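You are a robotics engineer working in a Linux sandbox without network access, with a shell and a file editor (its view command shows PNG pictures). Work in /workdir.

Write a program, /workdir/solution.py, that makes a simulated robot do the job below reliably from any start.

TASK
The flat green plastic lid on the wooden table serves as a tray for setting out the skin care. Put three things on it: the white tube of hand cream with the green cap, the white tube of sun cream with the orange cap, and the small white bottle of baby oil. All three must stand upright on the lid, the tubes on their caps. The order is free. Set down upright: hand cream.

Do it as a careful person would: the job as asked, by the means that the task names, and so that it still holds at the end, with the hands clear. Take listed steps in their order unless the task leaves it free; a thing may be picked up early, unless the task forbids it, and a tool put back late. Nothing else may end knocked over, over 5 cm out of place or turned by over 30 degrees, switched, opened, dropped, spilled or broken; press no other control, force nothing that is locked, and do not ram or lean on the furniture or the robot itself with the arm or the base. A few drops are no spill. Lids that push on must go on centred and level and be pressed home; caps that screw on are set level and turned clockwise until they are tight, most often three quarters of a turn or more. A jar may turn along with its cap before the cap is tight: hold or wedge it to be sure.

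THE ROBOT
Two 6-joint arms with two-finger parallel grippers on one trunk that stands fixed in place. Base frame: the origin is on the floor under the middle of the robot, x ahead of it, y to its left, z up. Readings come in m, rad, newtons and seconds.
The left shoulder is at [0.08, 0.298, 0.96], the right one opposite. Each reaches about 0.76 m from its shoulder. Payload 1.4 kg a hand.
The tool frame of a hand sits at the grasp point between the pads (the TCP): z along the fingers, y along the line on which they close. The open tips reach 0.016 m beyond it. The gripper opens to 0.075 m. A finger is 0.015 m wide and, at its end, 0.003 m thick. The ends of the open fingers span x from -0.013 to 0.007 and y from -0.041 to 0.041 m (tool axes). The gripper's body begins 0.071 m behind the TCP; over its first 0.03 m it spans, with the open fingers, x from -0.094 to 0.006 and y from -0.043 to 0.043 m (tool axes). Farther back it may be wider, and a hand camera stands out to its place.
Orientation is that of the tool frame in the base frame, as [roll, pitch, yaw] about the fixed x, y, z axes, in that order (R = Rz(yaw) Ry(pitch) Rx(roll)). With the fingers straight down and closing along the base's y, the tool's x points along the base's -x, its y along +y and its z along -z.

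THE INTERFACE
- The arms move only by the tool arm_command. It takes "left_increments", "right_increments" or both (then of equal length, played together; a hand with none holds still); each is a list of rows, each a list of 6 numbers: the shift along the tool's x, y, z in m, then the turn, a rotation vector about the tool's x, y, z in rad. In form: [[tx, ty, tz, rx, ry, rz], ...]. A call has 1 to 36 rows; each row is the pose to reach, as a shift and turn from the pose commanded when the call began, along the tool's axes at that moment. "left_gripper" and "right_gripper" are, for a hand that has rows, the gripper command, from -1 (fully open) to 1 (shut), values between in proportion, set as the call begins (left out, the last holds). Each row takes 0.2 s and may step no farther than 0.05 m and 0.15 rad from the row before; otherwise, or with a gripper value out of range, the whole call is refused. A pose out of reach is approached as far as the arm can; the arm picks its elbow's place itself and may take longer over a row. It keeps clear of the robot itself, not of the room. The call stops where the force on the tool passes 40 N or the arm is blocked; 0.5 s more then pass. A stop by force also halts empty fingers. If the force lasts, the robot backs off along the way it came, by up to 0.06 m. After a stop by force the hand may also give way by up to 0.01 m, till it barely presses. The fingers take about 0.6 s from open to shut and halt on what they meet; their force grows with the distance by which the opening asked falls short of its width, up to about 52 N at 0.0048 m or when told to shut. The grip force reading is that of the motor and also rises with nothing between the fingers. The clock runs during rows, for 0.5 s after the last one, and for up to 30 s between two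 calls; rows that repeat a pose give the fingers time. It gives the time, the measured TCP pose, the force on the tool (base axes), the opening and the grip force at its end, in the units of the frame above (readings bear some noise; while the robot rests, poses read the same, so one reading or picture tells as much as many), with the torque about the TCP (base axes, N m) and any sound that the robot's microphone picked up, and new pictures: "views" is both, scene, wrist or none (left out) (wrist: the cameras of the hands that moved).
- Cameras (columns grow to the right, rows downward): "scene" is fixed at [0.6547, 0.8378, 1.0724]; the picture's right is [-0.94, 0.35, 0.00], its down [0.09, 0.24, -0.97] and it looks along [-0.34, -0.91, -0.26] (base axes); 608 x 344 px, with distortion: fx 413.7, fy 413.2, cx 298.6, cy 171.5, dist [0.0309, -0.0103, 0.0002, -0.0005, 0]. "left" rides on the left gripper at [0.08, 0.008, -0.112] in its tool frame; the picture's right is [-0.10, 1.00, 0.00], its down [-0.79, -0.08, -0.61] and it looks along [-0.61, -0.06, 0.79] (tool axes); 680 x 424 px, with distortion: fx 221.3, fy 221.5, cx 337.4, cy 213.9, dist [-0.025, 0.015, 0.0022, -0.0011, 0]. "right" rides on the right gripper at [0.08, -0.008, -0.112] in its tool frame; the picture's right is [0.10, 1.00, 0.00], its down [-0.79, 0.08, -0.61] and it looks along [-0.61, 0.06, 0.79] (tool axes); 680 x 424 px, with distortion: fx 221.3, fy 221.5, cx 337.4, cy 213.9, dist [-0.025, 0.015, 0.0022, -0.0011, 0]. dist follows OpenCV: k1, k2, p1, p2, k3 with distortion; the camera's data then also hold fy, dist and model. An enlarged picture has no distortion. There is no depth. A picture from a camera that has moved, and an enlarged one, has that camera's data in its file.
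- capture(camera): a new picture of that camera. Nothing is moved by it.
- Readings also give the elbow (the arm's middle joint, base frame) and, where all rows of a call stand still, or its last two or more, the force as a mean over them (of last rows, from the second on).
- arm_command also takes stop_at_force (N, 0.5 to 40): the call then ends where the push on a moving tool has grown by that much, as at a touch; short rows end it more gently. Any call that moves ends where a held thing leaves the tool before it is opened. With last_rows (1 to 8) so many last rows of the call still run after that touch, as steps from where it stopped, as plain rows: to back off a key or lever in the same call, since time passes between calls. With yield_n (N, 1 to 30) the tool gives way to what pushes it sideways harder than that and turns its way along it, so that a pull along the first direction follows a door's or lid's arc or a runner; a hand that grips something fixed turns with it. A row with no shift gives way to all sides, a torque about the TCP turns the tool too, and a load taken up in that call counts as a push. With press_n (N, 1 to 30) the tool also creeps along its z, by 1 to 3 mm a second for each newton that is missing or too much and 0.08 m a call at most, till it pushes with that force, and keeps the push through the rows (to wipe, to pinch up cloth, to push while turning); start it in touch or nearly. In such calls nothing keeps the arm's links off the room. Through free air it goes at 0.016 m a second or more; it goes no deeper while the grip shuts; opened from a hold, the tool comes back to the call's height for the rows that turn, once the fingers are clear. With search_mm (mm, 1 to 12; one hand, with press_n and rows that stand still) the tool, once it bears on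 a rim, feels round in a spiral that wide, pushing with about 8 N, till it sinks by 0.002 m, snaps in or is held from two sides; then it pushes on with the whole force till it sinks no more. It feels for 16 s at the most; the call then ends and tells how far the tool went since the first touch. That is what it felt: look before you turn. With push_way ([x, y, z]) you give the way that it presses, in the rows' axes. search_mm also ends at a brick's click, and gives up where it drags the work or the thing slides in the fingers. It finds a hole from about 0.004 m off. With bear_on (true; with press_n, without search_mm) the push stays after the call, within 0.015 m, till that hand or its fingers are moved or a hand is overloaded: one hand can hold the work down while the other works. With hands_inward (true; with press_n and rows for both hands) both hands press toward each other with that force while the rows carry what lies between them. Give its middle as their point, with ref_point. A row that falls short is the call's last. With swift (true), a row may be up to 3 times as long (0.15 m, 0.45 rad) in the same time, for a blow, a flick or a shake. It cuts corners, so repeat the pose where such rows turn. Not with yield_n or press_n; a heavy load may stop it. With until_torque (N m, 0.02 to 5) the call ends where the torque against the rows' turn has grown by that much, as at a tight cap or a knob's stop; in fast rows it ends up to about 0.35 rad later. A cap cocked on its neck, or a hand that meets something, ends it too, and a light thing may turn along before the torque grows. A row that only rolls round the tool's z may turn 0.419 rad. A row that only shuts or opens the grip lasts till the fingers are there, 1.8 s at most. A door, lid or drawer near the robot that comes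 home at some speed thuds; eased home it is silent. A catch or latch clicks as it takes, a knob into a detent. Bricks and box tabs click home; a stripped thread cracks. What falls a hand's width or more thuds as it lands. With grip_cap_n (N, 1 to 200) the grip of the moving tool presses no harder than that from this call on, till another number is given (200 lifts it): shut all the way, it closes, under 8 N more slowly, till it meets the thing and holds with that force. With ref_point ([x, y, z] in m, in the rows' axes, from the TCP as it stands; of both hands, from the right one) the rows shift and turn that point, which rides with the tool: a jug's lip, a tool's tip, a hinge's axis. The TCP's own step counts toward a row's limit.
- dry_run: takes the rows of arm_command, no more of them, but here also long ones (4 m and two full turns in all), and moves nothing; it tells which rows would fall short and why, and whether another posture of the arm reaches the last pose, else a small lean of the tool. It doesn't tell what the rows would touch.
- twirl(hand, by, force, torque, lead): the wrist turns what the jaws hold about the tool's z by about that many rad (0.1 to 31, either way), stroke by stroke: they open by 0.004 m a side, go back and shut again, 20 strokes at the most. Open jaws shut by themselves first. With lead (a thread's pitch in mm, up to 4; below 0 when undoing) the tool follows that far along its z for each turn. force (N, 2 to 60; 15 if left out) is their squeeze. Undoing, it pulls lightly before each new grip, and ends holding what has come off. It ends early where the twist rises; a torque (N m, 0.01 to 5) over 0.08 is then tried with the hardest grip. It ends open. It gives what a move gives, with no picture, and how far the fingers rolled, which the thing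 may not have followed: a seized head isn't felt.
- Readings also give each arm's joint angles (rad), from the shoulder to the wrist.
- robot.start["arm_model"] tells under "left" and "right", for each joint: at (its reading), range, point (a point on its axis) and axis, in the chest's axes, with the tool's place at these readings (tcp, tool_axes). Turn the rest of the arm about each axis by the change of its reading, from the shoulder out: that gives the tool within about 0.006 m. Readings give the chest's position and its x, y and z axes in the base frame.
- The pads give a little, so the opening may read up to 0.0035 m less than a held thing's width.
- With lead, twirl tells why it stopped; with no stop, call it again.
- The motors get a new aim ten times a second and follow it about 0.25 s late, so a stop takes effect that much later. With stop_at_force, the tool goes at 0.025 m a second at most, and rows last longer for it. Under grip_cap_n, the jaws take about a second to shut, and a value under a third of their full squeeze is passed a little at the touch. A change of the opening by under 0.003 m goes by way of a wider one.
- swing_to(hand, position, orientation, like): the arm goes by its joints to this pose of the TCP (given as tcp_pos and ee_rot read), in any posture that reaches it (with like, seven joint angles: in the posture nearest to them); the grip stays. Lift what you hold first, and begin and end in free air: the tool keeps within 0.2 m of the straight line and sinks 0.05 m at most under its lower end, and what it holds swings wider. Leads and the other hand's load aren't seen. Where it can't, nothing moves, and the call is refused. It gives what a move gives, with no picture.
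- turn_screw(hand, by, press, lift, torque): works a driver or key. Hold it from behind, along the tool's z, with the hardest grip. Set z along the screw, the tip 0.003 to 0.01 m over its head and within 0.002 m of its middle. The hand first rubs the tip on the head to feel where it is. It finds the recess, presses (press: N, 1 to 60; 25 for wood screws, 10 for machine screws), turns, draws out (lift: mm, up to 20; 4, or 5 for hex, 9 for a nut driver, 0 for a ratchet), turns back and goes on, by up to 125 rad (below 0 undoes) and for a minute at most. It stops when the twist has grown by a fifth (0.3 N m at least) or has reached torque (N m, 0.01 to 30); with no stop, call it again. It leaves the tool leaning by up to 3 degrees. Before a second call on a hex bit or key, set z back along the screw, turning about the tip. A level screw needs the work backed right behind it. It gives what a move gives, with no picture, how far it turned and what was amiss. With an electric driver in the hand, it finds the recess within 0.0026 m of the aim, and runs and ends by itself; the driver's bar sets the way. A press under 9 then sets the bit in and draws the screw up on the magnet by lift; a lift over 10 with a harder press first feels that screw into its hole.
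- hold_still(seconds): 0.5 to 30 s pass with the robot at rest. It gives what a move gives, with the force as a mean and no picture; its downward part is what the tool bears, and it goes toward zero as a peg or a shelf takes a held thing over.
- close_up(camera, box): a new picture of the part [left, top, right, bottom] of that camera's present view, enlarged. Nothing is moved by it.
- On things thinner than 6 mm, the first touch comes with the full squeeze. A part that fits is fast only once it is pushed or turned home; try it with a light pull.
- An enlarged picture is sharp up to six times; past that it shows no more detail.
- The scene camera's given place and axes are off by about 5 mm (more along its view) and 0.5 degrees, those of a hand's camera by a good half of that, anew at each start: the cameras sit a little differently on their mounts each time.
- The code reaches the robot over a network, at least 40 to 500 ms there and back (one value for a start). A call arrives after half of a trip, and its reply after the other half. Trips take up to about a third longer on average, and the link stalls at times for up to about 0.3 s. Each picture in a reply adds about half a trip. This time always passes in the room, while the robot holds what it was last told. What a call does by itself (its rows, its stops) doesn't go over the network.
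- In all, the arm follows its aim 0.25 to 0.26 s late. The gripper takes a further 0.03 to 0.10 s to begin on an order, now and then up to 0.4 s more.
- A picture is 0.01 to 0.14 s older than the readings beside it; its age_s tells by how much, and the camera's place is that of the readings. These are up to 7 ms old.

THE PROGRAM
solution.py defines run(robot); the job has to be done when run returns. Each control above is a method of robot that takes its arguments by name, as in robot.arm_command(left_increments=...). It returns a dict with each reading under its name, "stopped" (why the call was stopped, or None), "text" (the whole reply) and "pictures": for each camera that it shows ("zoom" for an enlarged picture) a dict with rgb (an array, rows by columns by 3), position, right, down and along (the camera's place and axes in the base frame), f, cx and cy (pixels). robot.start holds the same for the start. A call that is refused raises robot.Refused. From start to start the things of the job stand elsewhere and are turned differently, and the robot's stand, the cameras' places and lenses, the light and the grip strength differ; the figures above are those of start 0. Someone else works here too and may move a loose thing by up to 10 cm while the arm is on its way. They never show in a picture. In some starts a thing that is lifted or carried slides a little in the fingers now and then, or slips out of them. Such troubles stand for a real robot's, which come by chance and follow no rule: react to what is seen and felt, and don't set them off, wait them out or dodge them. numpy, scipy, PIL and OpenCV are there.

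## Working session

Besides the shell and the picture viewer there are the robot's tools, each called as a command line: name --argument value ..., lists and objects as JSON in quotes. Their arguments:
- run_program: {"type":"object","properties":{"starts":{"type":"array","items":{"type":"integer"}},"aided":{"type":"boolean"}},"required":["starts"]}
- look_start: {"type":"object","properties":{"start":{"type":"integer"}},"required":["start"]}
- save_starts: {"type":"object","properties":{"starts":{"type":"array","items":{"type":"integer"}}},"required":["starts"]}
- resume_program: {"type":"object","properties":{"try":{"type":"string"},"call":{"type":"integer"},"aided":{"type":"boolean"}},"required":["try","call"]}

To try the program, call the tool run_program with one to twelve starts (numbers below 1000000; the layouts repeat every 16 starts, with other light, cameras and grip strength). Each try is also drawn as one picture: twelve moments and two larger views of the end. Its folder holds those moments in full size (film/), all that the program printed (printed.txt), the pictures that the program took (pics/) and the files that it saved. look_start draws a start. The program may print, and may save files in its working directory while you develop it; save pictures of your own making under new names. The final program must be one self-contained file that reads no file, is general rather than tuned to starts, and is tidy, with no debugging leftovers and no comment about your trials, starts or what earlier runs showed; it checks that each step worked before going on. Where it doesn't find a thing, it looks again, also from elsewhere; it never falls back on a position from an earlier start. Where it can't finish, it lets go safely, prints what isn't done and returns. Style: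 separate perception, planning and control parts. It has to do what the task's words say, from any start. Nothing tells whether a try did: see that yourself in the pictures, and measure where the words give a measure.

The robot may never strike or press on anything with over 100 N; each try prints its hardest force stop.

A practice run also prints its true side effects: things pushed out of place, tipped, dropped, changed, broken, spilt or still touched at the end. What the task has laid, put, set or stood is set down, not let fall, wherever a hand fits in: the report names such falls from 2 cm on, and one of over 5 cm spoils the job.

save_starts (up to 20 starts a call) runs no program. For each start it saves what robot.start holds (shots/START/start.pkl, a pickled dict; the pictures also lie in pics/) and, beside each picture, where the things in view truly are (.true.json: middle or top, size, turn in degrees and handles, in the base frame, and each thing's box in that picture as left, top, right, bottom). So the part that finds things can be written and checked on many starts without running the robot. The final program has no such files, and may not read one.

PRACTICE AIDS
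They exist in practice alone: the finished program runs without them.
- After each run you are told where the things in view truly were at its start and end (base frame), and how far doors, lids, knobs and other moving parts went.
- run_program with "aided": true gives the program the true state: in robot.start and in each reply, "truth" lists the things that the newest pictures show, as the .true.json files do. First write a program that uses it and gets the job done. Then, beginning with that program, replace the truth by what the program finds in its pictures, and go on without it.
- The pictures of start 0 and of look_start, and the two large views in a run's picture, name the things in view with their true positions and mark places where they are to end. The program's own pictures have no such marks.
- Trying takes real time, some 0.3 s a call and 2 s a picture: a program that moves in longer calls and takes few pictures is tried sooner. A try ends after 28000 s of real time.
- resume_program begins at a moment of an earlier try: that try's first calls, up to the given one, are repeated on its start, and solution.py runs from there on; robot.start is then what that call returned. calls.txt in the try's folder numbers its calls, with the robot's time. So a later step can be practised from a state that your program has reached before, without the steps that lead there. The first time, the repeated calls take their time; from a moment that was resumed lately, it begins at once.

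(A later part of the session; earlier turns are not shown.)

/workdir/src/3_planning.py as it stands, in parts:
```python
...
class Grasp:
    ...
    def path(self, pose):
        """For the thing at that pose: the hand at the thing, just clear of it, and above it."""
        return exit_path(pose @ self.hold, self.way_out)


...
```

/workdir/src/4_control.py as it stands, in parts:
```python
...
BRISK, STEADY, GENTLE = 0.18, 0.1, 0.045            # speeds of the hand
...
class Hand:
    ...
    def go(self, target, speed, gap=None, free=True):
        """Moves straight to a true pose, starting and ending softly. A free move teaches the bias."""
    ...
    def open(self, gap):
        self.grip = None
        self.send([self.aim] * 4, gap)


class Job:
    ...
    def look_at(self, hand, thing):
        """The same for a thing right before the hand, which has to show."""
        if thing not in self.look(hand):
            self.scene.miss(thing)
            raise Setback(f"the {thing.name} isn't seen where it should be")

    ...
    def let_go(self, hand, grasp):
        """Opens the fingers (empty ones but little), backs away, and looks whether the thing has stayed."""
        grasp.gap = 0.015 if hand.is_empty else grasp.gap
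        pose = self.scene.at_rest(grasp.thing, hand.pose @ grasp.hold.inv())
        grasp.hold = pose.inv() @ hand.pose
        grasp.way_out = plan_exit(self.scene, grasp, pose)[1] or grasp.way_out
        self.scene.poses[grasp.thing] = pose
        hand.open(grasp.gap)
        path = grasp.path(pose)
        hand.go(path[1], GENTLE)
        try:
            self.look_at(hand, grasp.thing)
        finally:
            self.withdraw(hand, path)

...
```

```bash
cd /workdir; awk '{printf "%s:%s:%s  ", $1,$2,$4} END{print ""}' runs/030_start1020/calls.txt; echo; awk '{printf "%s:%s:%s  ", $1,$2,$4} END{print ""}' runs/029_start1019/calls.txt; ls runs/030_start1020/pics | head -80
```

```text
1:4.5:arm_command  2:6.3:arm_command  3:6.3:capture  4:6.7:capture  5:10.1:arm_command  6:12.0:arm_command  7:12.1:capture  8:12.3:capture  9:15.4:arm_command  10:17.4:arm_command  11:17.5:capture  12:17.7:capture  13:18.7:dry_run  14:20.2:arm_command  15:20.3:capture  16:20.6:capture  17:24.1:arm_command  18:24.2:capture  19:24.5:capture  20:28.4:arm_command  21:29.6:arm_command  22:30.9:arm_command  23:31.9:arm_command  24:32.0:capture  25:32.2:capture  26:34.8:arm_command  27:35.9:arm_command  28:37.1:arm_command  29:38.1:arm_command  30:39.3:arm_command  31:41.1:arm_command  32:41.1:capture  33:41.4:capture  34:43.0:arm_command  35:43.1:capture  36:43.4:capture  37:45.7:arm_command  38:47.2:arm_command  39:49.8:arm_command  40:49.9:capture  41:50.1:capture  42:52.2:arm_command  43:54.9:arm_command  44:55.0:capture  45:55.2:capture  46:56.2:dry_run  47:57.8:arm_command  48:57.8:capture  49:58.1:capture  50:61.6:arm_command  51:62.6:arm_command  52:62.7:capture  53:63.0:capture  54:65.5:arm_command  55:65.5:capture  56:65.8:capture  57:71.4:arm_command  58:72.7:arm_command  59:74.0:arm_command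  60:75.0:arm_command  61:75.1:capture  62:75.4:capture  63:77.7:arm_command  64:78.9:arm_command  65:80.0:arm_command  66:81.2:arm_command  67:83.0:arm_command  68:83.1:capture  69:83.4:capture  70:85.3:arm_command  71:85.4:capture  72:85.7:capture  73:87.9:arm_command  74:89.5:arm_command  75:91.4:arm_command  76:94.2:arm_command  77:94.3:capture  78:94.6:capture  79:95.5:dry_run  80:97.1:arm_command  81:97.2:capture  82:97.5:capture  83:101.2:arm_command  84:102.4:arm_command  85:103.3:arm_command  86:103.4:capture  87:103.7:capture  88:105.9:arm_command  89:107.1:arm_command  90:108.1:arm_command  91:108.2:capture  92:108.5:capture  93:114.0:arm_command  94:115.2:arm_command  95:116.4:arm_command  96:116.5:capture  97:116.8:capture  98:119.2:arm_command  99:120.3:arm_command  100:121.6:arm_command  101:122.6:arm_command  102:123.8:arm_command  103:125.6:arm_command  104:125.6:capture  105:126.0:capture  106:128.4:arm_command  107:129.4:arm_command  108:130.4:arm_command  109:130.5:capture  110:130.8:capture  111:133.4:arm_command  112:135.2:arm_command  113:137.8:arm_command  114:137.9:capture  115:138.2:capture  116:141.5:arm_command  117:144.4:arm_command  118:144.5:capture  119:144.8:capture  120:148.2:arm_command  121:150.1:arm_command  122:150.2:capture  123:150.5:capture  124:153.8:arm_command  

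1:8.8:arm_command  2:10.8:arm_command  3:10.9:capture  4:11.3:capture  5:14.8:arm_command  6:16.8:arm_command  7:16.9:capture  8:17.3:capture  9:21.8:arm_command  10:24.7:arm_command  11:24.8:capture  12:25.2:capture  13:26.6:dry_run  14:28.2:arm_command  15:28.3:capture  16:28.7:capture  17:32.5:arm_command  18:32.6:capture  19:33.0:capture  20:35.8:arm_command  21:35.9:capture  22:36.4:capture  23:41.2:arm_command  24:42.4:arm_command  25:43.9:arm_command  26:45.1:arm_command  27:45.2:capture  28:45.7:capture  29:49.2:arm_command  30:50.5:arm_command  31:51.5:arm_command  32:52.7:arm_command  33:53.7:arm_command  34:55.0:arm_command  35:57.0:arm_command  36:57.1:capture  37:57.5:capture  38:59.5:arm_command  39:60.5:arm_command  40:60.6:capture  41:61.0:capture  42:63.6:arm_command  43:64.9:arm_command  44:66.5:arm_command  45:69.3:arm_command  46:69.4:capture  47:69.8:capture  48:72.0:arm_command  49:74.7:arm_command  50:74.8:capture  51:75.2:capture  52:76.7:dry_run  53:78.3:arm_command  54:78.4:capture  55:78.8:capture  56:82.4:arm_command  57:83.7:arm_command  58:83.8:capture  59:84.2:capture  60:86.3:arm_command  61:86.4:capture  62:86.8:capture  63:92.3:arm_command  64:93.5:arm_command  65:95.0:arm_command  66:96.0:arm_command  67:96.1:capture  68:96.5:capture  69:98.7:arm_command  70:100.0:arm_command  71:101.0:arm_command  72:102.0:arm_command  73:103.2:arm_command  74:105.1:arm_command  75:105.2:capture  76:105.6:capture  77:108.0:arm_command  78:108.2:capture  79:108.6:capture  80:112.2:arm_command  81:113.8:arm_command  82:115.9:arm_command  83:119.5:arm_command  84:122.7:arm_command  85:122.8:capture  86:123.2:capture  87:124.3:dry_run  88:125.8:arm_command  89:125.9:capture  90:126.3:capture  91:130.0:arm_command  92:130.1:capture  93:130.5:capture  94:135.7:arm_command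  95:137.1:arm_command  96:138.5:arm_command  97:138.6:capture  98:139.0:capture  99:141.4:arm_command  100:142.8:arm_command  101:144.0:arm_command  102:145.3:arm_command  103:146.6:arm_command  104:147.8:arm_command  105:149.8:arm_command  106:149.9:capture  107:150.3:capture  108:152.9:arm_command  109:154.1:arm_command  110:154.2:capture  111:154.6:capture  112:157.4:arm_command  113:159.9:arm_command  114:162.6:arm_command  115:162.7:capture  116:163.1:capture  117:165.7:arm_command  118:169.1:arm_command  119:171.4:arm_command  120:171.5:capture  121:171.8:capture  122:175.1:arm_command  123:177.1:arm_command  124:177.2:capture  125:177.6:capture  126:180.9:arm_command  
000_left.json
000_left.png
000_right.json
000_right.png
000_scene.json
000_scene.png
004_scene.json
004_scene.png
005_left.json
005_left.png
009_scene.json
009_scene.png
010_right.json
010_right.png
014_scene.json
014_scene.png
015_left.json
015_left.png
018_scene.json
018_scene.png
019_left.json
019_left.png
021_scene.json
021_scene.png
022_left.json
022_left.png
028_scene.json
028_scene.png
029_left.json
029_left.png
037_scene.json
037_scene.png
038_left.json
038_left.png
040_scene.json
040_scene.png
041_left.json
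041_left.png
046_scene.json
046_scene.png
047_left.json
047_left.png
050_scene.json
050_scene.png
051_left.json
051_left.png
054_scene.json
054_scene.png
055_left.json
055_left.png
058_scene.json
058_scene.png
059_left.json
059_left.png
061_scene.json
061_scene.png
062_left.json
062_left.png
068_scene.json
068_scene.png
069_left.json
069_left.png
076_scene.json
076_scene.png
077_left.json
077_left.png
079_scene.json
079_scene.png
080_left.json
080_left.png
086_scene.json
086_scene.png
087_left.json
087_left.png
090_scene.json
090_scene.png
091_left.json
091_left.png
096_scene.json
096_scene.png
```

```bash
cd /workdir; cat src/3_planning.py
```

```text
# ======================================================================================
# Planning
# ======================================================================================

JOINTS = [0, 1, 3, 4, 5, 6]             # those of the seven readings that move
TILTS = np.arange(30, 56, 5) * DEG      # of the fingers from straight down; more tilt reaches farther
LEAST_ROOM, AMPLE_ROOM = 0.008, 0.035
CARRY_Z = TABLE_Z + TRAY_THICK + 0.025  # of a carried thing's foot
FREE_Z = TABLE_Z + TALLEST + 0.03       # above this the hand is clear of all things
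SLOT_PITCH = 0.105                      # between the things in their row on the tray
WAYS_OUT = ((0.05, 0.05), (0.02, 0.065), (0.065, 0.015), (0.0, 0.07))   # back and up from a thing, the best first

# Grasps of a lying thing: heights along its axis, the fingers' slants to that, and their rolls, flips and skews.
ANY_WAY = ((0.045, WAIST), range(55, 146, 10), (-15, 0, 15), (0, 180), (-20, 0, 20))
FOR_RIGHTING = ([WAIST], (53, 59, 65), (-15, 0, 15), [0], [0])
BEST_FOR_RIGHTING = ([WAIST], [65], [0], [0], [0])


def angle_about(axis, a, b):
    return np.arctan2(dot(axis, np.cross(a, b)), dot(a, b) - dot(a, axis) * dot(b, axis))


class Arm:
    """The kinematics of one arm.

    `error` is the shift and the turn from the tool's pose as read to its true one, in axes that swing with the arm.
    """

    def __init__(self, start, side):
        model, chest = start["arm_model"][side], start["chest position"]
        self.error = np.zeros((2, 3))
        self.zero, self.limits = np.array(model["at"])[JOINTS], np.array(model["range"])[JOINTS]
        self.points, self.axes = np.array(model["point"])[JOINTS] + chest, unit(np.array(model["axis"])[JOINTS])
        self.tool = Pose(np.add(model["tcp"], chest), Rotation.from_matrix(model["tool_axes"]).as_matrix().T)
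        self.wrist = self.points[5] + self.axes[5] * dot(self.axes[5], self.points[4] - self.points[5])
        self.upper, self.fore = np.diff(self.points[1:4], axis=0)
        self.lengths = np.linalg.norm([self.upper, self.fore], axis=1)

    def about(self, joint, angle):
        R = turn(along(self.axes[joint], angle))
        return Pose(self.points[joint] - R @ self.points[joint], R)

    def tool_at(self, joints):
        pose = self.tool
        for joint in reversed(range(6)):
            pose = self.about(joint, joints[joint] - self.zero[joint]) @ pose
        return pose

    def solve(self, reading):
        """The joint angles for poses as read, and how much farther the arm could stretch there."""
        swing_axis, pitch_axis, _, _, bend_axis, roll_axis = self.axes
        motion = reading @ self.tool.inv()
        swing = angle_about(swing_axis, self.wrist - self.points[0], motion @ self.wrist - self.points[0])
        motion = self.about(0, -swing) @ motion
        pitch = angle_about(pitch_axis, bend_axis, np.cross(pitch_axis, motion.R @ roll_axis))
        rest = self.about(3, -pitch).R @ motion.R
        bend = angle_about(bend_axis, roll_axis, rest @ roll_axis)
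        roll = angle_about(roll_axis, bend_axis, self.about(4, -bend).R @ rest @ bend_axis)
        span = motion @ self.wrist + self.about(3, pitch).R @ (self.points[3] - self.wrist) - self.points[1]
        fold = (dot(span, span) - dot(self.lengths, self.lengths)) / (2 * self.lengths.prod())
        elbow = np.arccos(np.clip(fold, -1, 1)) - angle_about(pitch_axis, self.upper, self.fore)
        shoulder = angle_about(pitch_axis, self.upper + self.about(2, elbow).R @ self.fore, span)
        joints = self.zero + np.stack([swing, shoulder, elbow, wrap(pitch - shoulder - elbow), bend, roll], -1)
        return joints, self.lengths.sum() - np.linalg.norm(span, axis=-1)

    def strain(self, poses, margin=1.0):
        """A cost that grows toward the edge of the arm's reach, and is infinite within a margin of it."""
        reading = self.as_read(poses)
        joints, stretch = self.solve(reading)
        play = np.minimum(joints - self.limits[:, 0], self.limits[:, 1] - joints).min(-1)
        x, y, z = np.moveaxis(reading @ CAMERA_BODY, -1, 0)
        meets_body = (x < 0.205) & (z < 0.89) | (np.hypot(x - 0.07, np.abs(y) - 0.3) < 0.115) & (z < 1.05)
        return np.where(meets_body | (stretch < 0.008 * margin) | (play < 0.04 * margin), np.inf,
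                        ramp(stretch, 0.04, 0.008) ** 2 + ramp(play, 0.2, 0.04) ** 2)

    def bearing(self, place):
        return heading(place - self.points[0])

    def error_at(self, poses):
        swing = turn(along(UP, self.bearing(poses.p)))
        return np.concatenate([swing @ part for part in self.error], -1)

    def as_true(self, reading):
        return reading.nudged(self.error_at(reading))

    def as_read(self, poses):
        return poses.nudged(-self.error_at(poses))

    def learn_error(self, reading, pose):
        self.error = pose.minus(reading).reshape(2, 3) @ turn(UP * self.bearing(reading.p))


def stacked(poses):
    return Pose([pose.p for pose in poses], [pose.R for pose in poses])


def swept(path):
    """The stack of poses at short steps along a path."""
    legs = [stacked(path[:1])]
    for a, b in zip(path, path[1:]):
        step = b.minus(a)
        count = int((np.linalg.norm(step[:3]) + 0.15 * np.linalg.norm(step[3:])) / 0.02) + 1
        legs.append(a.nudged(along(step, np.arange(1, count + 1) / count)))
    return Pose(np.concatenate([leg.p for leg in legs]), np.concatenate([leg.R for leg in legs]))


def room(placed, poses, balls):
    """The least distance between the placed things and balls that ride on the poses."""
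    points = poses @ balls[0]
    x, y, z = np.moveaxis(points, -1, 0)
    lamp = np.max([x - 0.4, 0.51 - np.abs(y), z - 0.87], axis=0)    # may be clamped to a near corner of the table
    return (np.min([lamp] + [thing.distance(pose.inv() @ points) for thing, pose in placed], axis=0) - balls[1]).min()


def crowding(distance):
    return 3 * ramp(distance, AMPLE_ROOM, LEAST_ROOM) ** 2 if distance > LEAST_ROOM else np.inf


def raised(hand):
    """The same pose, lifted if need be to where the hand is above all things."""
    centres, radii = hand_balls(FULL_GAP)
    return hand.shifted(UP * max(0.0, FREE_Z - ((hand @ centres)[:, 2] - radii).min()))


def cheapest(costs, further, bound=np.inf):
    """The best option below the bound, as (cost, outcome). further(index, bound) gives an added cost and the outcome."""
    best = (np.inf, None)
    for index in np.argsort(costs):
        if costs[index] + 0.05 >= bound:
            break
        added, outcome = further(index, bound - costs[index])
        if costs[index] + added < bound:
            bound = costs[index] + added
            best = (bound, outcome)
    return best


@dataclass
class Grasp:
    thing: Thing
    arm: Arm
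    hold: Pose          # the hand in the thing's frame
    gap: float          # of the open fingers
    goal: Callable      # gives, for a grasp, poses to take the thing to: (costs, poses)
    way_out: tuple = None

    def path(self, pose):
        """For the thing at that pose: the hand at the thing, just clear of it, and above it."""
        return exit_path(pose @ self.hold, self.way_out)


def gripped(pose, hand, thing):
    """The hand in the thing's frame, once the fingers have centred the thing and turned it square."""
    twist = wrap(azimuth_of(hand) - pose.yaw, np.pi / 2) * (thing.is_tube or pose.lies)
    pivot, across = pose @ (UP * (pose.inv() @ hand.p)[2]), hand.R[:, 1]
    return (Pose(pivot + dot(hand.p - pivot, across) * across, turn(UP * twist)) @ pose.shifted(-pivot)).inv() @ hand


def exit_path(hand, way_out):
    """A strongly tilted hand steepens as it rises, so that its camera keeps the thing's foot in view."""
    back, up = way_out[0] * level_way(azimuth_of(hand) + np.pi), way_out[1] * UP
    steeper = hand.R @ turn([0, np.clip(tilt_of(hand) - 35 * DEG, 0, 15 * DEG), 0])
    return [hand, hand.shifted(back + up), raised(Pose(hand.p + 1.3 * back + up, steeper))]


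def plan_exit(scene, grasp, pose, bound=np.inf, coming=False):
    """The best way for the open hand to leave the thing at that pose, or to come to it: (cost, way out)."""
    def further(index, _):
        poses, balls = swept(exit_path(pose @ grasp.hold, WAYS_OUT[index])), hand_balls(grasp.gap)
        cost = crowding(room(scene.others(grasp.thing), poses, balls))
        if cost < np.inf:
            brushing = crowding(3 * room([(grasp.thing, pose)], poses, balls)) / 3
            cost += (brushing if coming else min(brushing, 3.0)) + grasp.arm.strain(poses).max() / 4
        return cost, WAYS_OUT[index]

    return cheapest(0.2 * np.arange(len(WAYS_OUT)), further, bound)


# ---- where to

def slot_of(scene, thing):
    """Where along the tray the thing belongs: those yet to come share the free slots in their present order."""
    lengthwise = {other: (scene.tray.inv() @ pose.place)[1] for other, pose in scene.poses.items()}
    slots = [-SLOT_PITCH, 0.0, SLOT_PITCH]
    for other, _ in scene.others(thing):
        if scene.stands_on_tray(other):
            del slots[np.abs(np.array(slots) - lengthwise.pop(other)).argmin()]
    return slots[sorted(lengthwise, key=lengthwise.get).index(thing)]


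def tray_goal(scene, thing):
    """The goal of standing on the tray, with costs for untidiness and for the arm's strain."""
    x, y, aside = grid((0.069, 0.023), (SLOT_PITCH, SLOT_PITCH / 5), (40 * DEG, 20 * DEG)).T
    costs = 12 * np.abs(y - slot_of(scene, thing)) + 4 * np.abs(x) + ramp(np.abs(x), 0.05, 0.1) + 0.5 * aside ** 2

    def goal(grasp):
        places = scene.tray @ np.c_[x, y, np.full(len(x), TRAY_THICK)]
        spots = standing(places, grasp.arm.bearing(places) + aside - azimuth_of(grasp.hold), places[:, 2])
        return costs + grasp.arm.strain(spots @ grasp.hold), spots

    return goal


def footing_goal(scene, pose):
    """The goal of standing close to that pose, wholly on the tray or wholly beside it."""
    shifts = grid((0.07, 0.01), (0.07, 0.01), (0, 1))
    places = pose.p + shifts
    spots = standing(places, np.full(len(places), pose.yaw), scene.floor(places))
    firm = (np.abs(scene.inset(places)) > 0.045) & scene.over_table(places)
    costs = np.where(firm, 80 * np.linalg.norm(shifts, axis=1), np.inf)
    return lambda grasp: (costs + grasp.arm.strain(spots @ grasp.hold), spots)


def righting_goal(scene, thing, arms):
    """The goal of lying where, and turned so that, one of the arms can stand the thing up."""
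    x, y, yaw = combinations(np.arange(-0.23, 0, 0.015), np.arange(-0.28, 0.29, 0.04), np.arange(0, 360, 10) * DEG).T
    places = scene.tray @ np.c_[x, y, np.zeros(len(x))]
    level = scene.resting(thing, scene.tray.p, 0.0, scene.poses[thing].posture)
    spots = standing(places, yaw, scene.floor(places)) @ level.shifted(-scene.tray.p - TRAY_THICK * UP)
    insets = scene.inset(spots @ thing.skin)
    flat = ((insets.min(1) > 0.02) | (insets.max(1) < -0.015)) & scene.over_table(spots @ along(UP, [0, WAIST, 0.1])).all(1)
    spots = spots[flat & (way_to(spots, scene.poses[thing]) > 0.03)]
    costs = np.full(len(spots.p), np.inf)
    for arm in arms:
        for own, hands, gap in lying_grasps(scene, arm, thing, level, BEST_FOR_RIGHTING):
            grasp = Grasp(thing, arm, level.inv() @ hands[0], gap, None, WAYS_OUT[1])
            for k in np.flatnonzero(own + 2 * arm.strain(spots @ grasp.hold) < costs):
                poses = swept(grasp.path(spots[k])[::-1] + righting_path(grasp, spots[k]))
                costs[k] = min(costs[k], own[0] + 2 * arm.strain(poses).max()
                               + crowding(room(scene.others(thing), poses, hand_balls(gap))))
    return lambda grasp: (costs + grasp.arm.strain(spots @ grasp.hold), spots)


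def way_to(spots, pose):
    """A measure of how far the thing has to be moved and turned."""
    shift = np.linalg.norm((spots.place - pose.place)[..., :2], axis=-1)
    return shift + 0.05 * np.abs(wrap(spots.yaw - pose.yaw)) + 0.1 * (spots.lies != pose.lies)


def plan_spot(scene, grasp, options, bound=np.inf):
    """The best of these poses for the thing: (cost, pose)."""
    costs, spots = options

    def further(index, bound):
        cost = crowding(room(scene.others(grasp.thing), spots[index], (grasp.thing.skin, 0.012)))
        return cost + (plan_exit(scene, grasp, spots[index], bound - cost)[0] if cost < bound else 0), spots[index]

    return cheapest(costs, further, bound)


# ---- which way

def loaded_balls(grasp):
    centres, radii = hand_balls(grasp.gap - 0.025)
    skin = grasp.hold.inv() @ grasp.thing.skin
    return np.concatenate([centres, skin]), np.r_[radii, np.zeros(len(skin))]


def aloft(thing, pose):
    """The pose in which the thing is carried over its place: as it lies, or else upright."""
    if pose.lies:
        return pose.shifted(UP * (CARRY_Z - (pose @ thing.skin)[:, 2].min()))
    return standing(pose.place, pose.yaw, CARRY_Z)


def righting_path(grasp, pose):
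    """The hand's path that lifts a lying thing and turns it upright, the fingers coming to point about outward."""
    radial = grasp.arm.bearing(pose.place)
    azimuth = radial + 0.25 * wrap(azimuth_of(pose @ grasp.hold) - radial)
    upright = standing(pose.place, azimuth - azimuth_of(grasp.hold), CARRY_Z) @ grasp.hold
    return [aloft(grasp.thing, pose) @ grasp.hold, Pose(upright.p, pose.R @ grasp.hold.R), upright]


def plan_carry(scene, grasp, pose, spot, bound=np.inf, margin=1.0):
    """The hand's path that takes the thing from its pose to above the spot, round or else over the others."""
    start = [aloft(grasp.thing, pose) @ grasp.hold] if pose.lies == spot.lies else righting_path(grasp, pose)
    first, last = start[-1], aloft(grasp.thing, spot) @ grasp.hold
    lift, step = UP * (FREE_Z - CARRY_Z), last.minus(first)
    paths = [start + [last], start + [first.shifted(lift), last.shifted(lift), last]]
    costs = [0.0, 4.0]
    for share, way, aside in combinations([0, 0.5, 1], np.arange(8) * np.pi / 4, [0.06, 0.12]):
        corner = first.nudged(share * step).shifted(aside * level_way(way))
        detour = np.linalg.norm([first.p, last.p] - corner.p, axis=1).sum() - np.linalg.norm(step[:3])
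        paths.append(start + [corner, last])
        costs.append(0.1 + 3 * detour + 4.0 * (not scene.over_table(corner.p)))
    others, balls = scene.others(grasp.thing), loaded_balls(grasp)
    allowance = max(0.0, LEAST_ROOM + 0.002 - room(others, start[0], balls))    # for a start that is cramped already

    def further(index, _):
        poses = swept(paths[index])
        cost = grasp.arm.strain(poses, margin).max() / 4
        return cost + (crowding(room(others, poses, balls) + allowance) / 2 if cost < np.inf else 0), paths[index]

    return cheapest(costs, further, bound)


# ---- by which grasp. These come in families that suit the same spots: (costs, hand poses, gap of the open fingers).

def upright_grasps(_scene, arm, thing, pose):
    """A standing tube is best taken by its flat faces, onto which the fingers turn it; else by its edges."""
    radial = arm.bearing(pose.p)
    if thing.is_tube:
        styles = [(0.0, pose.yaw, np.arange(-35, 36, 7), 0.098, 0.006, 0.068),
                  (1.2, pose.yaw + np.pi / 2, np.arange(-8, 9, 8), 0.08, 0.004, FULL_GAP)]
    else:
        styles = [(0.0, radial, np.arange(-72, 73, 12), 0.08, 0.004, FULL_GAP)]
    for base, square, skews, height, back, gap in styles:
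        aside = wrap(square + skews * DEG - radial, np.pi)
        for tilt in TILTS:
            hands = Pose(pose.p + height * UP - back * level_way(radial + aside), tool_axes(radial + aside, tilt))
            costs = base + 0.3 * aside ** 2 + 0.5 * thing.is_tube * (skews / 25) ** 2
            yield costs + 0.8 * abs(tilt - 35 * DEG) + ramp(tilt, 40 * DEG, 55 * DEG), hands, gap


def lying_grasps(scene, _arm, _thing, pose, styles=ANY_WAY):
    """A lying thing is taken from above, with the fingertips just off what it lies on."""
    height, slant, roll, flip, skew = (combinations(*styles) * [1, DEG, DEG, DEG, DEG]).T
    hands = pose @ Pose(along(UP, height), tool_axes(heading(-pose.R[2]) + roll, slant) @ turn(along(UP, flip)))
    hands = Pose(hands.p, turn(along(UP, skew)) @ hands.R)
    centres, radii = hand_balls(FULL_GAP)
    points = hands @ centres
    lift = np.maximum((scene.floor(points, 0.003) + 0.003 + radii - points[..., 2]).max(1), 0)
    costs = 60 * lift + 6 * roll ** 2 + 5 * skew ** 2 + 10 * (WAIST - height) + 2 * ramp(tilt_of(hands), 20 * DEG, 55 * DEG)
    for k in np.flatnonzero(lift < 0.0125):
        yield costs[[k]], hands[[k]].shifted(lift[k] * UP), FULL_GAP


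def likeness(hands, hand):
    """1 for the poses that are nearly the given one, falling to 0 for those that differ."""
    apart = np.linalg.norm(hands.p - hand.p, axis=-1) + 0.1 * np.linalg.norm(hands.R - hand.R, axis=(-1, -2))
    return ramp(apart, 0.05, 0.02)


def plan_grasp(scene, goals, families, arms, failures):
    """The grasp of those families that most easily takes one of the things to its goal, or None.

    `arms` gives each arm's present pose; `failures` are arms with poses in which they have tried in vain.
    """
    costs, options = [], []
    for thing, goal in goals.items():
        pose = scene.poses[thing]
        for arm, now in arms.items():
            for own, hands, gap in families(scene, arm, thing, pose):
                own = own + arm.strain(hands) + np.minimum(3 * np.linalg.norm((hands.p - now.p)[:, :2], axis=1), 0.6)
                own = own + sum(1.5 * likeness(hands, failed) for other, failed in failures if other is arm)
                if own.min() < np.inf:
                    model = Grasp(thing, arm, gripped(pose, hands[own.argmin()], thing), gap, goal)
                    spots = goal(model)
                    for k in np.flatnonzero(own < np.inf):
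                        costs.append(own[k] + spots[0].min(initial=np.inf))
                        options.append((Grasp(thing, arm, pose.inv() @ hands[k], gap, goal), model, spots))
    best_spots = {}

    def further(index, bound):
        grasp, model, spots = options[index]
        pose = scene.poses[grasp.thing]
        cost, grasp.way_out = plan_exit(scene, grasp, pose, bound, coming=True)
        if cost < bound:
            if id(model) not in best_spots:
                best_spots[id(model)] = plan_spot(scene, model, spots, spots[0].min() + bound)
            spot_cost, spot = best_spots[id(model)]
            cost += spot_cost - spots[0].min()
        if cost < bound:
            cost += plan_carry(scene, model, pose @ grasp.hold @ model.hold.inv(), spot, bound - cost)[0]
        return cost, grasp

    return cheapest(costs, further)[1]


def plan_move(scene, things, arms, failures):
    """The grasp for the next move, or None. What has fallen over is stood up first, or laid so that it can be."""
    fallen = [thing for thing in things if scene.poses[thing].lies]
    upright = [thing for thing in things if thing not in fallen]
    for some, goal, families in ((fallen, tray_goal, partial(lying_grasps, styles=FOR_RIGHTING)),
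                                 (fallen, partial(righting_goal, arms=arms), lying_grasps),
                                 (upright, tray_goal, upright_grasps)):
        grasp = plan_grasp(scene, {thing: goal(scene, thing) for thing in some}, families, arms, failures)
        if grasp:
            return grasp
    return None


def plan_travel(arm, start, end):
    """The free hand's path between two poses above the things: straight, or by a pose in which the wrist is untwisted."""
    middle = (start.p + end.p) / 2
    for path in ([end], [raised(Pose(middle, tool_axes(arm.bearing(middle), 30 * DEG))), end], [parking(arm), end]):
        if (arm.strain(swept([start] + path))[2:] < np.inf).all():
            return path
    return [end]


def lookout(arm, target, shift):
    """A pose high above the table from which the hand's camera sees the target beside the fingers."""
    place = np.array([0.29, arm.points[0, 1] * 0.65, 1.09]) + shift
    return Pose(place, tool_axes(np.clip(heading(target - place + [0.2, 0, 0]), -35 * DEG, 35 * DEG), 25 * DEG))


def parking(arm):
    return Pose([0.3, arm.points[0, 1] * 1.35, 1.04], tool_axes(0.0, 20 * DEG))
```

```bash
cd /workdir; cat dev/build.sh; ls dev; cp solution.py /tmp/final_029.py; md5sum solution.py
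```

```text
#!/bin/sh
# build.sh [final|topple|shove]
cd /workdir
if [ "$1" = final ]; then cat src/*.py > solution.py; elif [ -n "$1" ]; then cat src/*.py dev/dbg.py dev/$1.py > solution.py; else cat src/*.py dev/dbg.py > solution.py; fi
python3 -m py_compile solution.py && rm -rf __pycache__ && wc -l solution.py
bak5
bench.py
build.sh
c1.py
c2.py
c3.py
c4.py
case.py
col.pkl
col.py
dbg.py
e1.py
e2.py
e3.py
e4.py
em.py
em2.py
fs.py
h1.py
held.py
held2.py
kin.py
lib.py
lib2.py
lie0.py
lie1.py
load.py
looks.py
m_left0.png
m_left1.png
m_right0.png
m_right1.png
m_scene0.png
m_scene1.png
mont.py
nt.py
nt2.py
per0.py
shape.py
sheet.py
shove.py
src_v1
src_v2
summ.py
t1.py
t2.py
t3.py
t4.py
tab0.py
takes.py
topple.py
tr.py
unwrap.py
yaw.pkl
yaw0.py
yaw1.py
z.png
edf69ac2df3b07687738c4e6b1b2276d  solution.py
```

```bash
cd /workdir
cp solution.py dev/final_029.py
cat > solution.py <<'E'
def run(robot):
    print(robot.start["text"])
    print(robot.start.get("arm_model", {}).get("left", {}).get("range"))
E
```

```text
(no output)
```

resume_program --try "030_start1020" --call 75

```text
start 1020: the program ran to its end; ended at 92 s after 0 calls; force stops 0; side effects: none; picture: runs/031_start1020/film.png
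truly, at the start (base frame, m): hand cream tube middle [0.507, -0.125, 0.822], turned 118.0 degrees; green box lid middle [0.691, 0.12, 0.759], turned -90.0 degrees; sun cream tube middle [0.504, 0.052, 0.822], turned 7.0 degrees; baby oil bottle middle [0.489, 0.3, 0.818], turned 76.0 degrees; lid middle [0.489, 0.3, 0.879], turned 76.0 degrees
truly, at the end (base frame, m): hand cream tube middle [0.507, -0.125, 0.822], turned 118.0 degrees; green box lid middle [0.691, 0.12, 0.759], turned -90.0 degrees; sun cream tube middle [0.657, 0.115, 0.835], turned -13.0 degrees; baby oil bottle middle [0.672, 0.224, 0.832], turned 68.0 degrees; lid middle [0.672, 0.224, 0.893], turned 68.0 degrees
t: 92.2
left_tcp_pos: [0.6573, 0.1177, 0.9366]
left_ee_rot: [-3.109, 0.735, 2.89]
left_wrist_force: [-12.4, 4.4, -2.1]
left_torque: [-0.09, -0.08, 0.03]
left_finger_gap: 0.0681
left_gripper_force: 0.1
left_joint angles: [0.293, 1.052, 0.0, 0.545, 0.808, 1.566, 0.03]
left_elbow: [0.2954, 0.2274, 1.0925]
right_tcp_pos: [0.2903, -0.4001, 1.0309]
right_ee_rot: [3.124, 0.333, 3.114]
right_wrist_force: [0.2, 0.8, -0.1]
right_torque: [-0.02, 0.06, -0.04]
right_finger_gap: 0.075
right_gripper_force: 0.0
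right_joint angles: [-0.442, -0.182, 0.0, 1.78, 1.244, 1.422, -0.393]
right_elbow: [0.036, -0.2893, 1.2208]
left joints allow a turn about the tool's z of: [2.094, -1.92]
chest position: [0.0002, -0.0, 0.9601]
chest axes: [[1.0, 0.0, 0.0], [0.0, 1.0, 0.0], [0.0, 0.0, 1.0]]
[[-2.58309, 3.01942], [-1.53589, 2.05949], [0.0, 0.0], [0.03491, 3.05433], [-1.53589, 1.53589], [0.03491, 3.10669], [-2.05949, 2.05949]]
```

resume_program --try "029_start1019" --call 82

```text
start 1019: the program ran to its end; ended at 116 s after 0 calls; force stops 0; side effects: none; picture: runs/032_start1019/film.png
truly, at the start (base frame, m): hand cream tube middle [0.549, -0.281, 0.822], turned -66.0 degrees; green box lid middle [0.7, 0.051, 0.759], turned -90.0 degrees; sun cream tube middle [0.478, -0.026, 0.822], turned 179.0 degrees; baby oil bottle middle [0.462, 0.056, 0.818], turned 79.0 degrees; lid middle [0.462, 0.056, 0.879], turned 79.0 degrees; clamp light button middle [0.353, 0.523, 0.846], slid to -0.0 (shut 0.0, open 0.003)
truly, at the end (base frame, m): hand cream tube middle [0.549, -0.281, 0.822], turned -66.0 degrees; green box lid middle [0.7, 0.051, 0.759], turned -90.0 degrees; sun cream tube middle [0.646, 0.043, 0.835], turned 163.0 degrees; baby oil bottle middle [0.659, 0.156, 0.832], turned 109.0 degrees; lid middle [0.659, 0.156, 0.893], turned 109.0 degrees
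truly, parts that move: clamp light button slides from 0 (shut) to 3 (open) mm: -0 at the start, -0 to -0 on the way, -0 at the end
t: 116.1
left_tcp_pos: [0.6429, 0.0407, 0.9548]
left_ee_rot: [3.119, 0.794, 2.697]
left_wrist_force: [-7.4, 3.3, 0.2]
left_torque: [-0.07, -0.05, 0.0]
left_finger_gap: 0.0676
left_gripper_force: 0.1
left_joint angles: [0.421, 1.129, 0.0, 0.353, 0.866, 1.576, -0.016]
left_elbow: [0.296, 0.1961, 1.0738]
left hand out of reach, approached as far as the arm can: row 6 (row 6: the arm is stretched; short by 0.004 m and 0.0 rad)
right_tcp_pos: [0.3024, -0.4121, 1.0385]
right_ee_rot: [-3.131, 0.363, -3.122]
right_wrist_force: [-0.8, 0.0, 0.2]
right_torque: [-0.01, 0.01, -0.05]
right_finger_gap: 0.0749
right_gripper_force: 0.1
right_joint angles: [-0.459, -0.15, 0.0, 1.728, 1.234, 1.417, -0.449]
right_elbow: [0.0435, -0.2912, 1.2231]
left joints allow a turn about the tool's z of: [2.094, -2.094]
chest position: [-0.0, -0.0, 0.9599]
chest axes: [[1.0, 0.0, 0.0], [0.0, 1.0, 0.0], [0.0, 0.0, 1.0]]
[[-2.58309, 3.01942], [-1.53589, 2.05949], [0.0, 0.0], [0.03491, 3.05433], [-1.53589, 1.53589], [0.03491, 3.10669], [-2.05949, 2.05949]]
```

```bash
cd /workdir; cp dev/final_029.py solution.py; md5sum solution.py
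```

```text
edf69ac2df3b07687738c4e6b1b2276d  solution.py
```

```bash
cd /workdir; python3 - <<'E'
p='src/4_control.py'
s=open(p).read()
old='''        path = grasp.path(pose)
        hand.go(path[1], GENTLE)
        try:
            self.look_at(hand, grasp.thing)
'''
new='''        path = grasp.path(pose)
        with suppress(Setback):     # the look is due even if the hand ends short of its aim
            hand.go(path[1], GENTLE)
        try:
            self.look_at(hand, grasp.thing)
'''
assert s.count(old)==1
open(p,'w').write(s.replace(old,new))
E
dev/build.sh final; diff dev/final_029.py solution.py; md5sum solution.py
```

```text
1573 solution.py
1513c1513,1514
<         hand.go(path[1], GENTLE)
---
>         with suppress(Setback):     # the look is due even if the hand ends short of its aim
>             hand.go(path[1], GENTLE)
466425be9390108240ad71b52d28980a  solution.py
```

run_program --starts '[1024,1025,1026,1027,1028,1029,1030,1031,1032,1033,1034,1035]'

```text
start 1024: the program ran to its end; ended at 193 s after 125 calls; force stops 0; side effects: none; picture: runs/033_start1024/film.png
truly, at the start (base frame, m): hand cream tube middle [0.489, -0.029, 0.822], turned -13.0 degrees; green box lid middle [0.6, 0.228, 0.759], turned -90.0 degrees; sun cream tube middle [0.358, 0.105, 0.822], turned 57.0 degrees; baby oil bottle middle [0.346, 0.356, 0.818], turned -167.0 degrees; lid middle [0.346, 0.356, 0.879], turned -167.0 degrees; clamp light button middle [0.253, 0.573, 0.846], slid to -0.0 (shut 0.0, open 0.003)
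truly, at the end (base frame, m): hand cream tube middle [0.609, 0.12, 0.835], turned -20.0 degrees; green box lid middle [0.6, 0.228, 0.759], turned -90.0 degrees; sun cream tube middle [0.616, 0.224, 0.835], turned -5.0 degrees; baby oil bottle middle [0.6, 0.332, 0.832], turned -151.0 degrees; lid middle [0.6, 0.332, 0.893], turned -151.0 degrees
truly, parts that move: clamp light button slides from 0 (shut) to 3 (open) mm: -0 at the start, -0 to -0 on the way, -0 at the end

start 1025: the program ran to its end; ended at 182 s after 132 calls; force stops 0; side effects: none; picture: runs/033_start1025/film.png
truly, at the start (base frame, m): hand cream tube middle [0.539, -0.168, 0.822], turned 155.0 degrees; green box lid middle [0.65, 0.133, 0.759], turned -90.0 degrees; sun cream tube middle [0.459, 0.127, 0.822], turned 167.0 degrees; baby oil bottle middle [0.388, 0.264, 0.818], turned -134.0 degrees; lid middle [0.388, 0.264, 0.879], turned -134.0 degrees; clamp light button middle [0.303, 0.523, 0.846], slid to -0.0 (shut 0.0, open 0.003)
truly, at the end (base frame, m): hand cream tube middle [0.607, 0.032, 0.835], turned -152.0 degrees; green box lid middle [0.65, 0.133, 0.759], turned -90.0 degrees; sun cream tube middle [0.63, 0.133, 0.835], turned 165.0 degrees; baby oil bottle middle [0.653, 0.235, 0.832], turned -123.0 degrees; lid middle [0.653, 0.235, 0.893], turned -123.0 degrees
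truly, parts that move: clamp light button slides from 0 (shut) to 3 (open) mm: -0 at the start, -0 to -0 on the way, -0 at the end

start 1026: the program ran to its end; ended at 181 s after 124 calls; force stops 0; side effects: none; picture: runs/033_start1026/film.png
truly, at the start (base frame, m): hand cream tube middle [0.639, -0.046, 0.822], turned 99.0 degrees; green box lid middle [0.7, 0.205, 0.759], turned -90.0 degrees; sun cream tube middle [0.459, 0.159, 0.822], turned -69.0 degrees; baby oil bottle middle [0.472, 0.291, 0.818], turned 129.0 degrees; lid middle [0.472, 0.291, 0.879], turned 129.0 degrees; clamp light button middle [0.353, 0.523, 0.846], slid to -0.0 (shut 0.0, open 0.003)
truly, at the end (base frame, m): hand cream tube middle [0.681, 0.097, 0.835], turned -177.0 degrees; green box lid middle [0.7, 0.205, 0.759], turned -90.0 degrees; sun cream tube middle [0.67, 0.201, 0.835], turned -14.0 degrees; baby oil bottle middle [0.68, 0.313, 0.832], turned 132.0 degrees; clamp light button middle [0.353, 0.523, 0.846], slid to -0.0 (shut 0.0, open 0.003); lid middle [0.68, 0.313, 0.893], turned 132.0 degrees
truly, parts that move: clamp light button slides from 0 (shut) to 3 (open) mm: -0 at the start, -0 to -0 on the way, -0 at the end

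start 1027: the program ran to its end; ended at 235 s after 141 calls; force stops 0; side effects: none; picture: runs/033_start1027/film.png
truly, at the start (base frame, m): hand cream tube middle [0.424, -0.137, 0.822], turned -15.0 degrees; green box lid middle [0.65, 0.113, 0.759], turned -90.0 degrees; sun cream tube middle [0.427, 0.083, 0.822], turned 50.0 degrees; baby oil bottle middle [0.454, 0.3, 0.818], turned 116.0 degrees; lid middle [0.454, 0.3, 0.879], turned 116.0 degrees
truly, at the end (base frame, m): hand cream tube middle [0.607, 0.01, 0.835], turned 24.0 degrees; green box lid middle [0.65, 0.113, 0.759], turned -90.0 degrees; sun cream tube middle [0.632, 0.114, 0.835], turned -11.0 degrees; baby oil bottle middle [0.649, 0.218, 0.832], turned 130.0 degrees; lid middle [0.649, 0.218, 0.893], turned 130.0 degrees
Trying again: the left hand fell short: stopped in row 4 (left hand): the held thing left the tool; the commanded pose is now the measured one.

start 1028: the program ran to its end; ended at 173 s after 127 calls; force stops 0; side effects: none; picture: runs/033_start1028/film.png
truly, at the start (base frame, m): hand cream tube middle [0.455, -0.144, 0.822], turned -153.0 degrees; green box lid middle [0.604, 0.07, 0.759], turned -90.0 degrees; sun cream tube middle [0.393, -0.046, 0.822], turned 75.0 degrees; baby oil bottle middle [0.392, 0.04, 0.818], turned -130.0 degrees; lid middle [0.392, 0.04, 0.879], turned -130.0 degrees
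truly, at the end (base frame, m): hand cream tube middle [0.605, -0.035, 0.835], turned -152.0 degrees; green box lid middle [0.604, 0.07, 0.759], turned -90.0 degrees; sun cream tube middle [0.589, 0.067, 0.835], turned 153.0 degrees; baby oil bottle middle [0.614, 0.173, 0.832], turned -86.0 degrees; lid middle [0.614, 0.173, 0.893], turned -86.0 degrees
truly, parts that move: clamp light button slides from 0 (shut) to 3 (open) mm: -0 at the start, -0 to -0 on the way, -0 at the end

start 1029: the program ran to its end; ended at 164 s after 122 calls; force stops 0; side effects: none; picture: runs/033_start1029/film.png
truly, at the start (base frame, m): hand cream tube middle [0.39, -0.255, 0.822], turned -24.0 degrees; green box lid middle [0.65, -0.071, 0.759], turned -90.0 degrees; sun cream tube middle [0.432, -0.164, 0.822], turned 15.0 degrees; baby oil bottle middle [0.414, 0.021, 0.818], turned -71.0 degrees; lid middle [0.414, 0.021, 0.879], turned -71.0 degrees
truly, at the end (base frame, m): hand cream tube middle [0.653, -0.176, 0.835], turned 6.0 degrees; green box lid middle [0.65, -0.071, 0.759], turned -90.0 degrees; sun cream tube middle [0.61, -0.067, 0.835], turned 19.0 degrees; baby oil bottle middle [0.606, 0.033, 0.832], turned -61.0 degrees
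truly, parts that move: clamp light button slides from 0 (shut) to 3 (open) mm: -0 at the start, -0 to -0 on the way, -0 at the end

start 1030: the program ran to its end; ended at 219 s after 125 calls; force stops 0; side effects: none; picture: runs/033_start1030/film.png
truly, at the start (base frame, m): hand cream tube middle [0.386, -0.015, 0.822], turned 66.0 degrees; green box lid middle [0.6, 0.232, 0.759], turned -90.0 degrees; sun cream tube middle [0.422, 0.136, 0.822], turned 76.0 degrees; baby oil bottle middle [0.406, 0.411, 0.818], turned -108.0 degrees; lid middle [0.406, 0.411, 0.879], turned -108.0 degrees; clamp light button middle [0.253, 0.623, 0.846], slid to -0.0 (shut 0.0, open 0.003)
truly, at the end (base frame, m): hand cream tube middle [0.602, 0.126, 0.835], turned 156.0 degrees; green box lid middle [0.6, 0.232, 0.759], turned -90.0 degrees; sun cream tube middle [0.609, 0.232, 0.835], turned 167.0 degrees; baby oil bottle middle [0.599, 0.336, 0.832], turned -131.0 degrees; lid middle [0.599, 0.336, 0.893], turned -131.0 degrees
truly, parts that move: clamp light button slides from 0 (shut) to 3 (open) mm: -0 at the start, -0 to -0 on the way, -0 at the end

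start 1031: the program ran to its end; ended at 162 s after 119 calls; force stops 0; side effects: none; picture: runs/033_start1031/film.png
truly, at the start (base frame, m): hand cream tube middle [0.476, -0.141, 0.822], turned 150.0 degrees; green box lid middle [0.65, 0.027, 0.759], turned -90.0 degrees; sun cream tube middle [0.43, 0.017, 0.822], turned -147.0 degrees; baby oil bottle middle [0.473, 0.105, 0.818], turned 14.0 degrees; lid middle [0.473, 0.105, 0.879], turned 14.0 degrees
truly, at the end (base frame, m): hand cream tube middle [0.629, -0.078, 0.835], turned -165.0 degrees; green box lid middle [0.65, 0.027, 0.759], turned -90.0 degrees; sun cream tube middle [0.637, 0.022, 0.835], turned 161.0 degrees; baby oil bottle middle [0.658, 0.13, 0.832], turned 47.0 degrees; clamp light button middle [0.303, 0.573, 0.846], slid to -0.0 (shut 0.0, open 0.003)
truly, parts that move: clamp light button slides from 0 (shut) to 3 (open) mm: -0 at the start, -0 to -0 on the way, -0 at the end

start 1032: the program ran to its end; ended at 197 s after 127 calls; force stops 0; side effects: none; picture: runs/033_start1032/film.png
truly, at the start (base frame, m): hand cream tube middle [0.504, -0.143, 0.822], turned 2.0 degrees; green box lid middle [0.712, 0.12, 0.759], turned -90.0 degrees; sun cream tube middle [0.436, 0.134, 0.822], turned 90.0 degrees; baby oil bottle middle [0.405, 0.215, 0.818], turned -178.0 degrees; lid middle [0.405, 0.215, 0.879], turned -178.0 degrees
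truly, at the end (base frame, m): hand cream tube middle [0.641, 0.017, 0.835], turned 24.0 degrees; green box lid middle [0.712, 0.12, 0.759], turned -90.0 degrees; sun cream tube middle [0.673, 0.117, 0.835], turned 159.0 degrees; baby oil bottle middle [0.697, 0.223, 0.832], turned -160.0 degrees
truly, parts that move: clamp light button slides from 0 (shut) to 3 (open) mm: -0 at the start, -0 to -0 on the way, -0 at the end

start 1033: the program ran to its end; ended at 205 s after 127 calls; force stops 0; side effects: none; picture: runs/033_start1033/film.png
truly, at the start (base frame, m): hand cream tube middle [0.413, -0.227, 0.822], turned 27.0 degrees; green box lid middle [0.65, -0.023, 0.759], turned -90.0 degrees; sun cream tube middle [0.394, -0.064, 0.822], turned -116.0 degrees; baby oil bottle middle [0.406, 0.051, 0.818], turned -3.0 degrees; lid middle [0.406, 0.051, 0.879], turned -3.0 degrees
truly, at the end (base frame, m): hand cream tube middle [0.654, -0.125, 0.835], turned 16.0 degrees; green box lid middle [0.65, -0.023, 0.759], turned -90.0 degrees; sun cream tube middle [0.636, -0.02, 0.835], turned -154.0 degrees; baby oil bottle middle [0.631, 0.081, 0.832], turned 15.0 degrees
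truly, parts that move: clamp light button slides from 0 (shut) to 3 (open) mm: -0 at the start, -0 to -0 on the way, -0 at the end

start 1034: the program ran to its end; ended at 212 s after 123 calls; force stops 0; side effects: none; picture: runs/033_start1034/film.png
truly, at the start (base frame, m): hand cream tube middle [0.456, -0.26, 0.822], turned -60.0 degrees; green box lid middle [0.6, 0.02, 0.759], turned -90.0 degrees; sun cream tube middle [0.413, 0.003, 0.822], turned -178.0 degrees; baby oil bottle middle [0.393, 0.104, 0.818], turned -17.0 degrees; lid middle [0.393, 0.104, 0.879], turned -17.0 degrees
truly, at the end (base frame, m): hand cream tube middle [0.603, -0.083, 0.835], turned 17.0 degrees; green box lid middle [0.6, 0.02, 0.759], turned -90.0 degrees; sun cream tube middle [0.577, 0.02, 0.835], turned 156.0 degrees; baby oil bottle middle [0.603, 0.125, 0.832], turned -4.0 degrees; lid middle [0.603, 0.125, 0.893], turned -4.0 degrees
truly, parts that move: clamp light button slides from 0 (shut) to 3 (open) mm: -0 at the start, -0 to -0 on the way, -0 at the end

start 1035: the program ran to its end; ended at 246 s after 184 calls; force stops 0; side effects: none; picture: runs/033_start1035/film.png
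truly, at the start (base frame, m): hand cream tube middle [0.549, -0.281, 0.822], turned -66.0 degrees; green box lid middle [0.7, 0.051, 0.759], turned -90.0 degrees; sun cream tube middle [0.478, -0.026, 0.822], turned 179.0 degrees; baby oil bottle middle [0.462, 0.056, 0.818], turned 79.0 degrees; lid middle [0.462, 0.056, 0.879], turned 79.0 degrees
truly, at the end (base frame, m): hand cream tube middle [0.635, -0.052, 0.835], turned 19.0 degrees; green box lid middle [0.7, 0.051, 0.759], turned -90.0 degrees; sun cream tube middle [0.661, 0.042, 0.835], turned 156.0 degrees; baby oil bottle middle [0.674, 0.158, 0.832], turned 108.0 degrees
truly, parts that move: clamp light button slides from 0 (shut) to 3 (open) mm: -0 at the start, -0 to -0 on the way, -0 at the end
Trying again: what the left hand holds has slid in its fingers.
Trying again: what the left hand holds has slid in its fingers.
```

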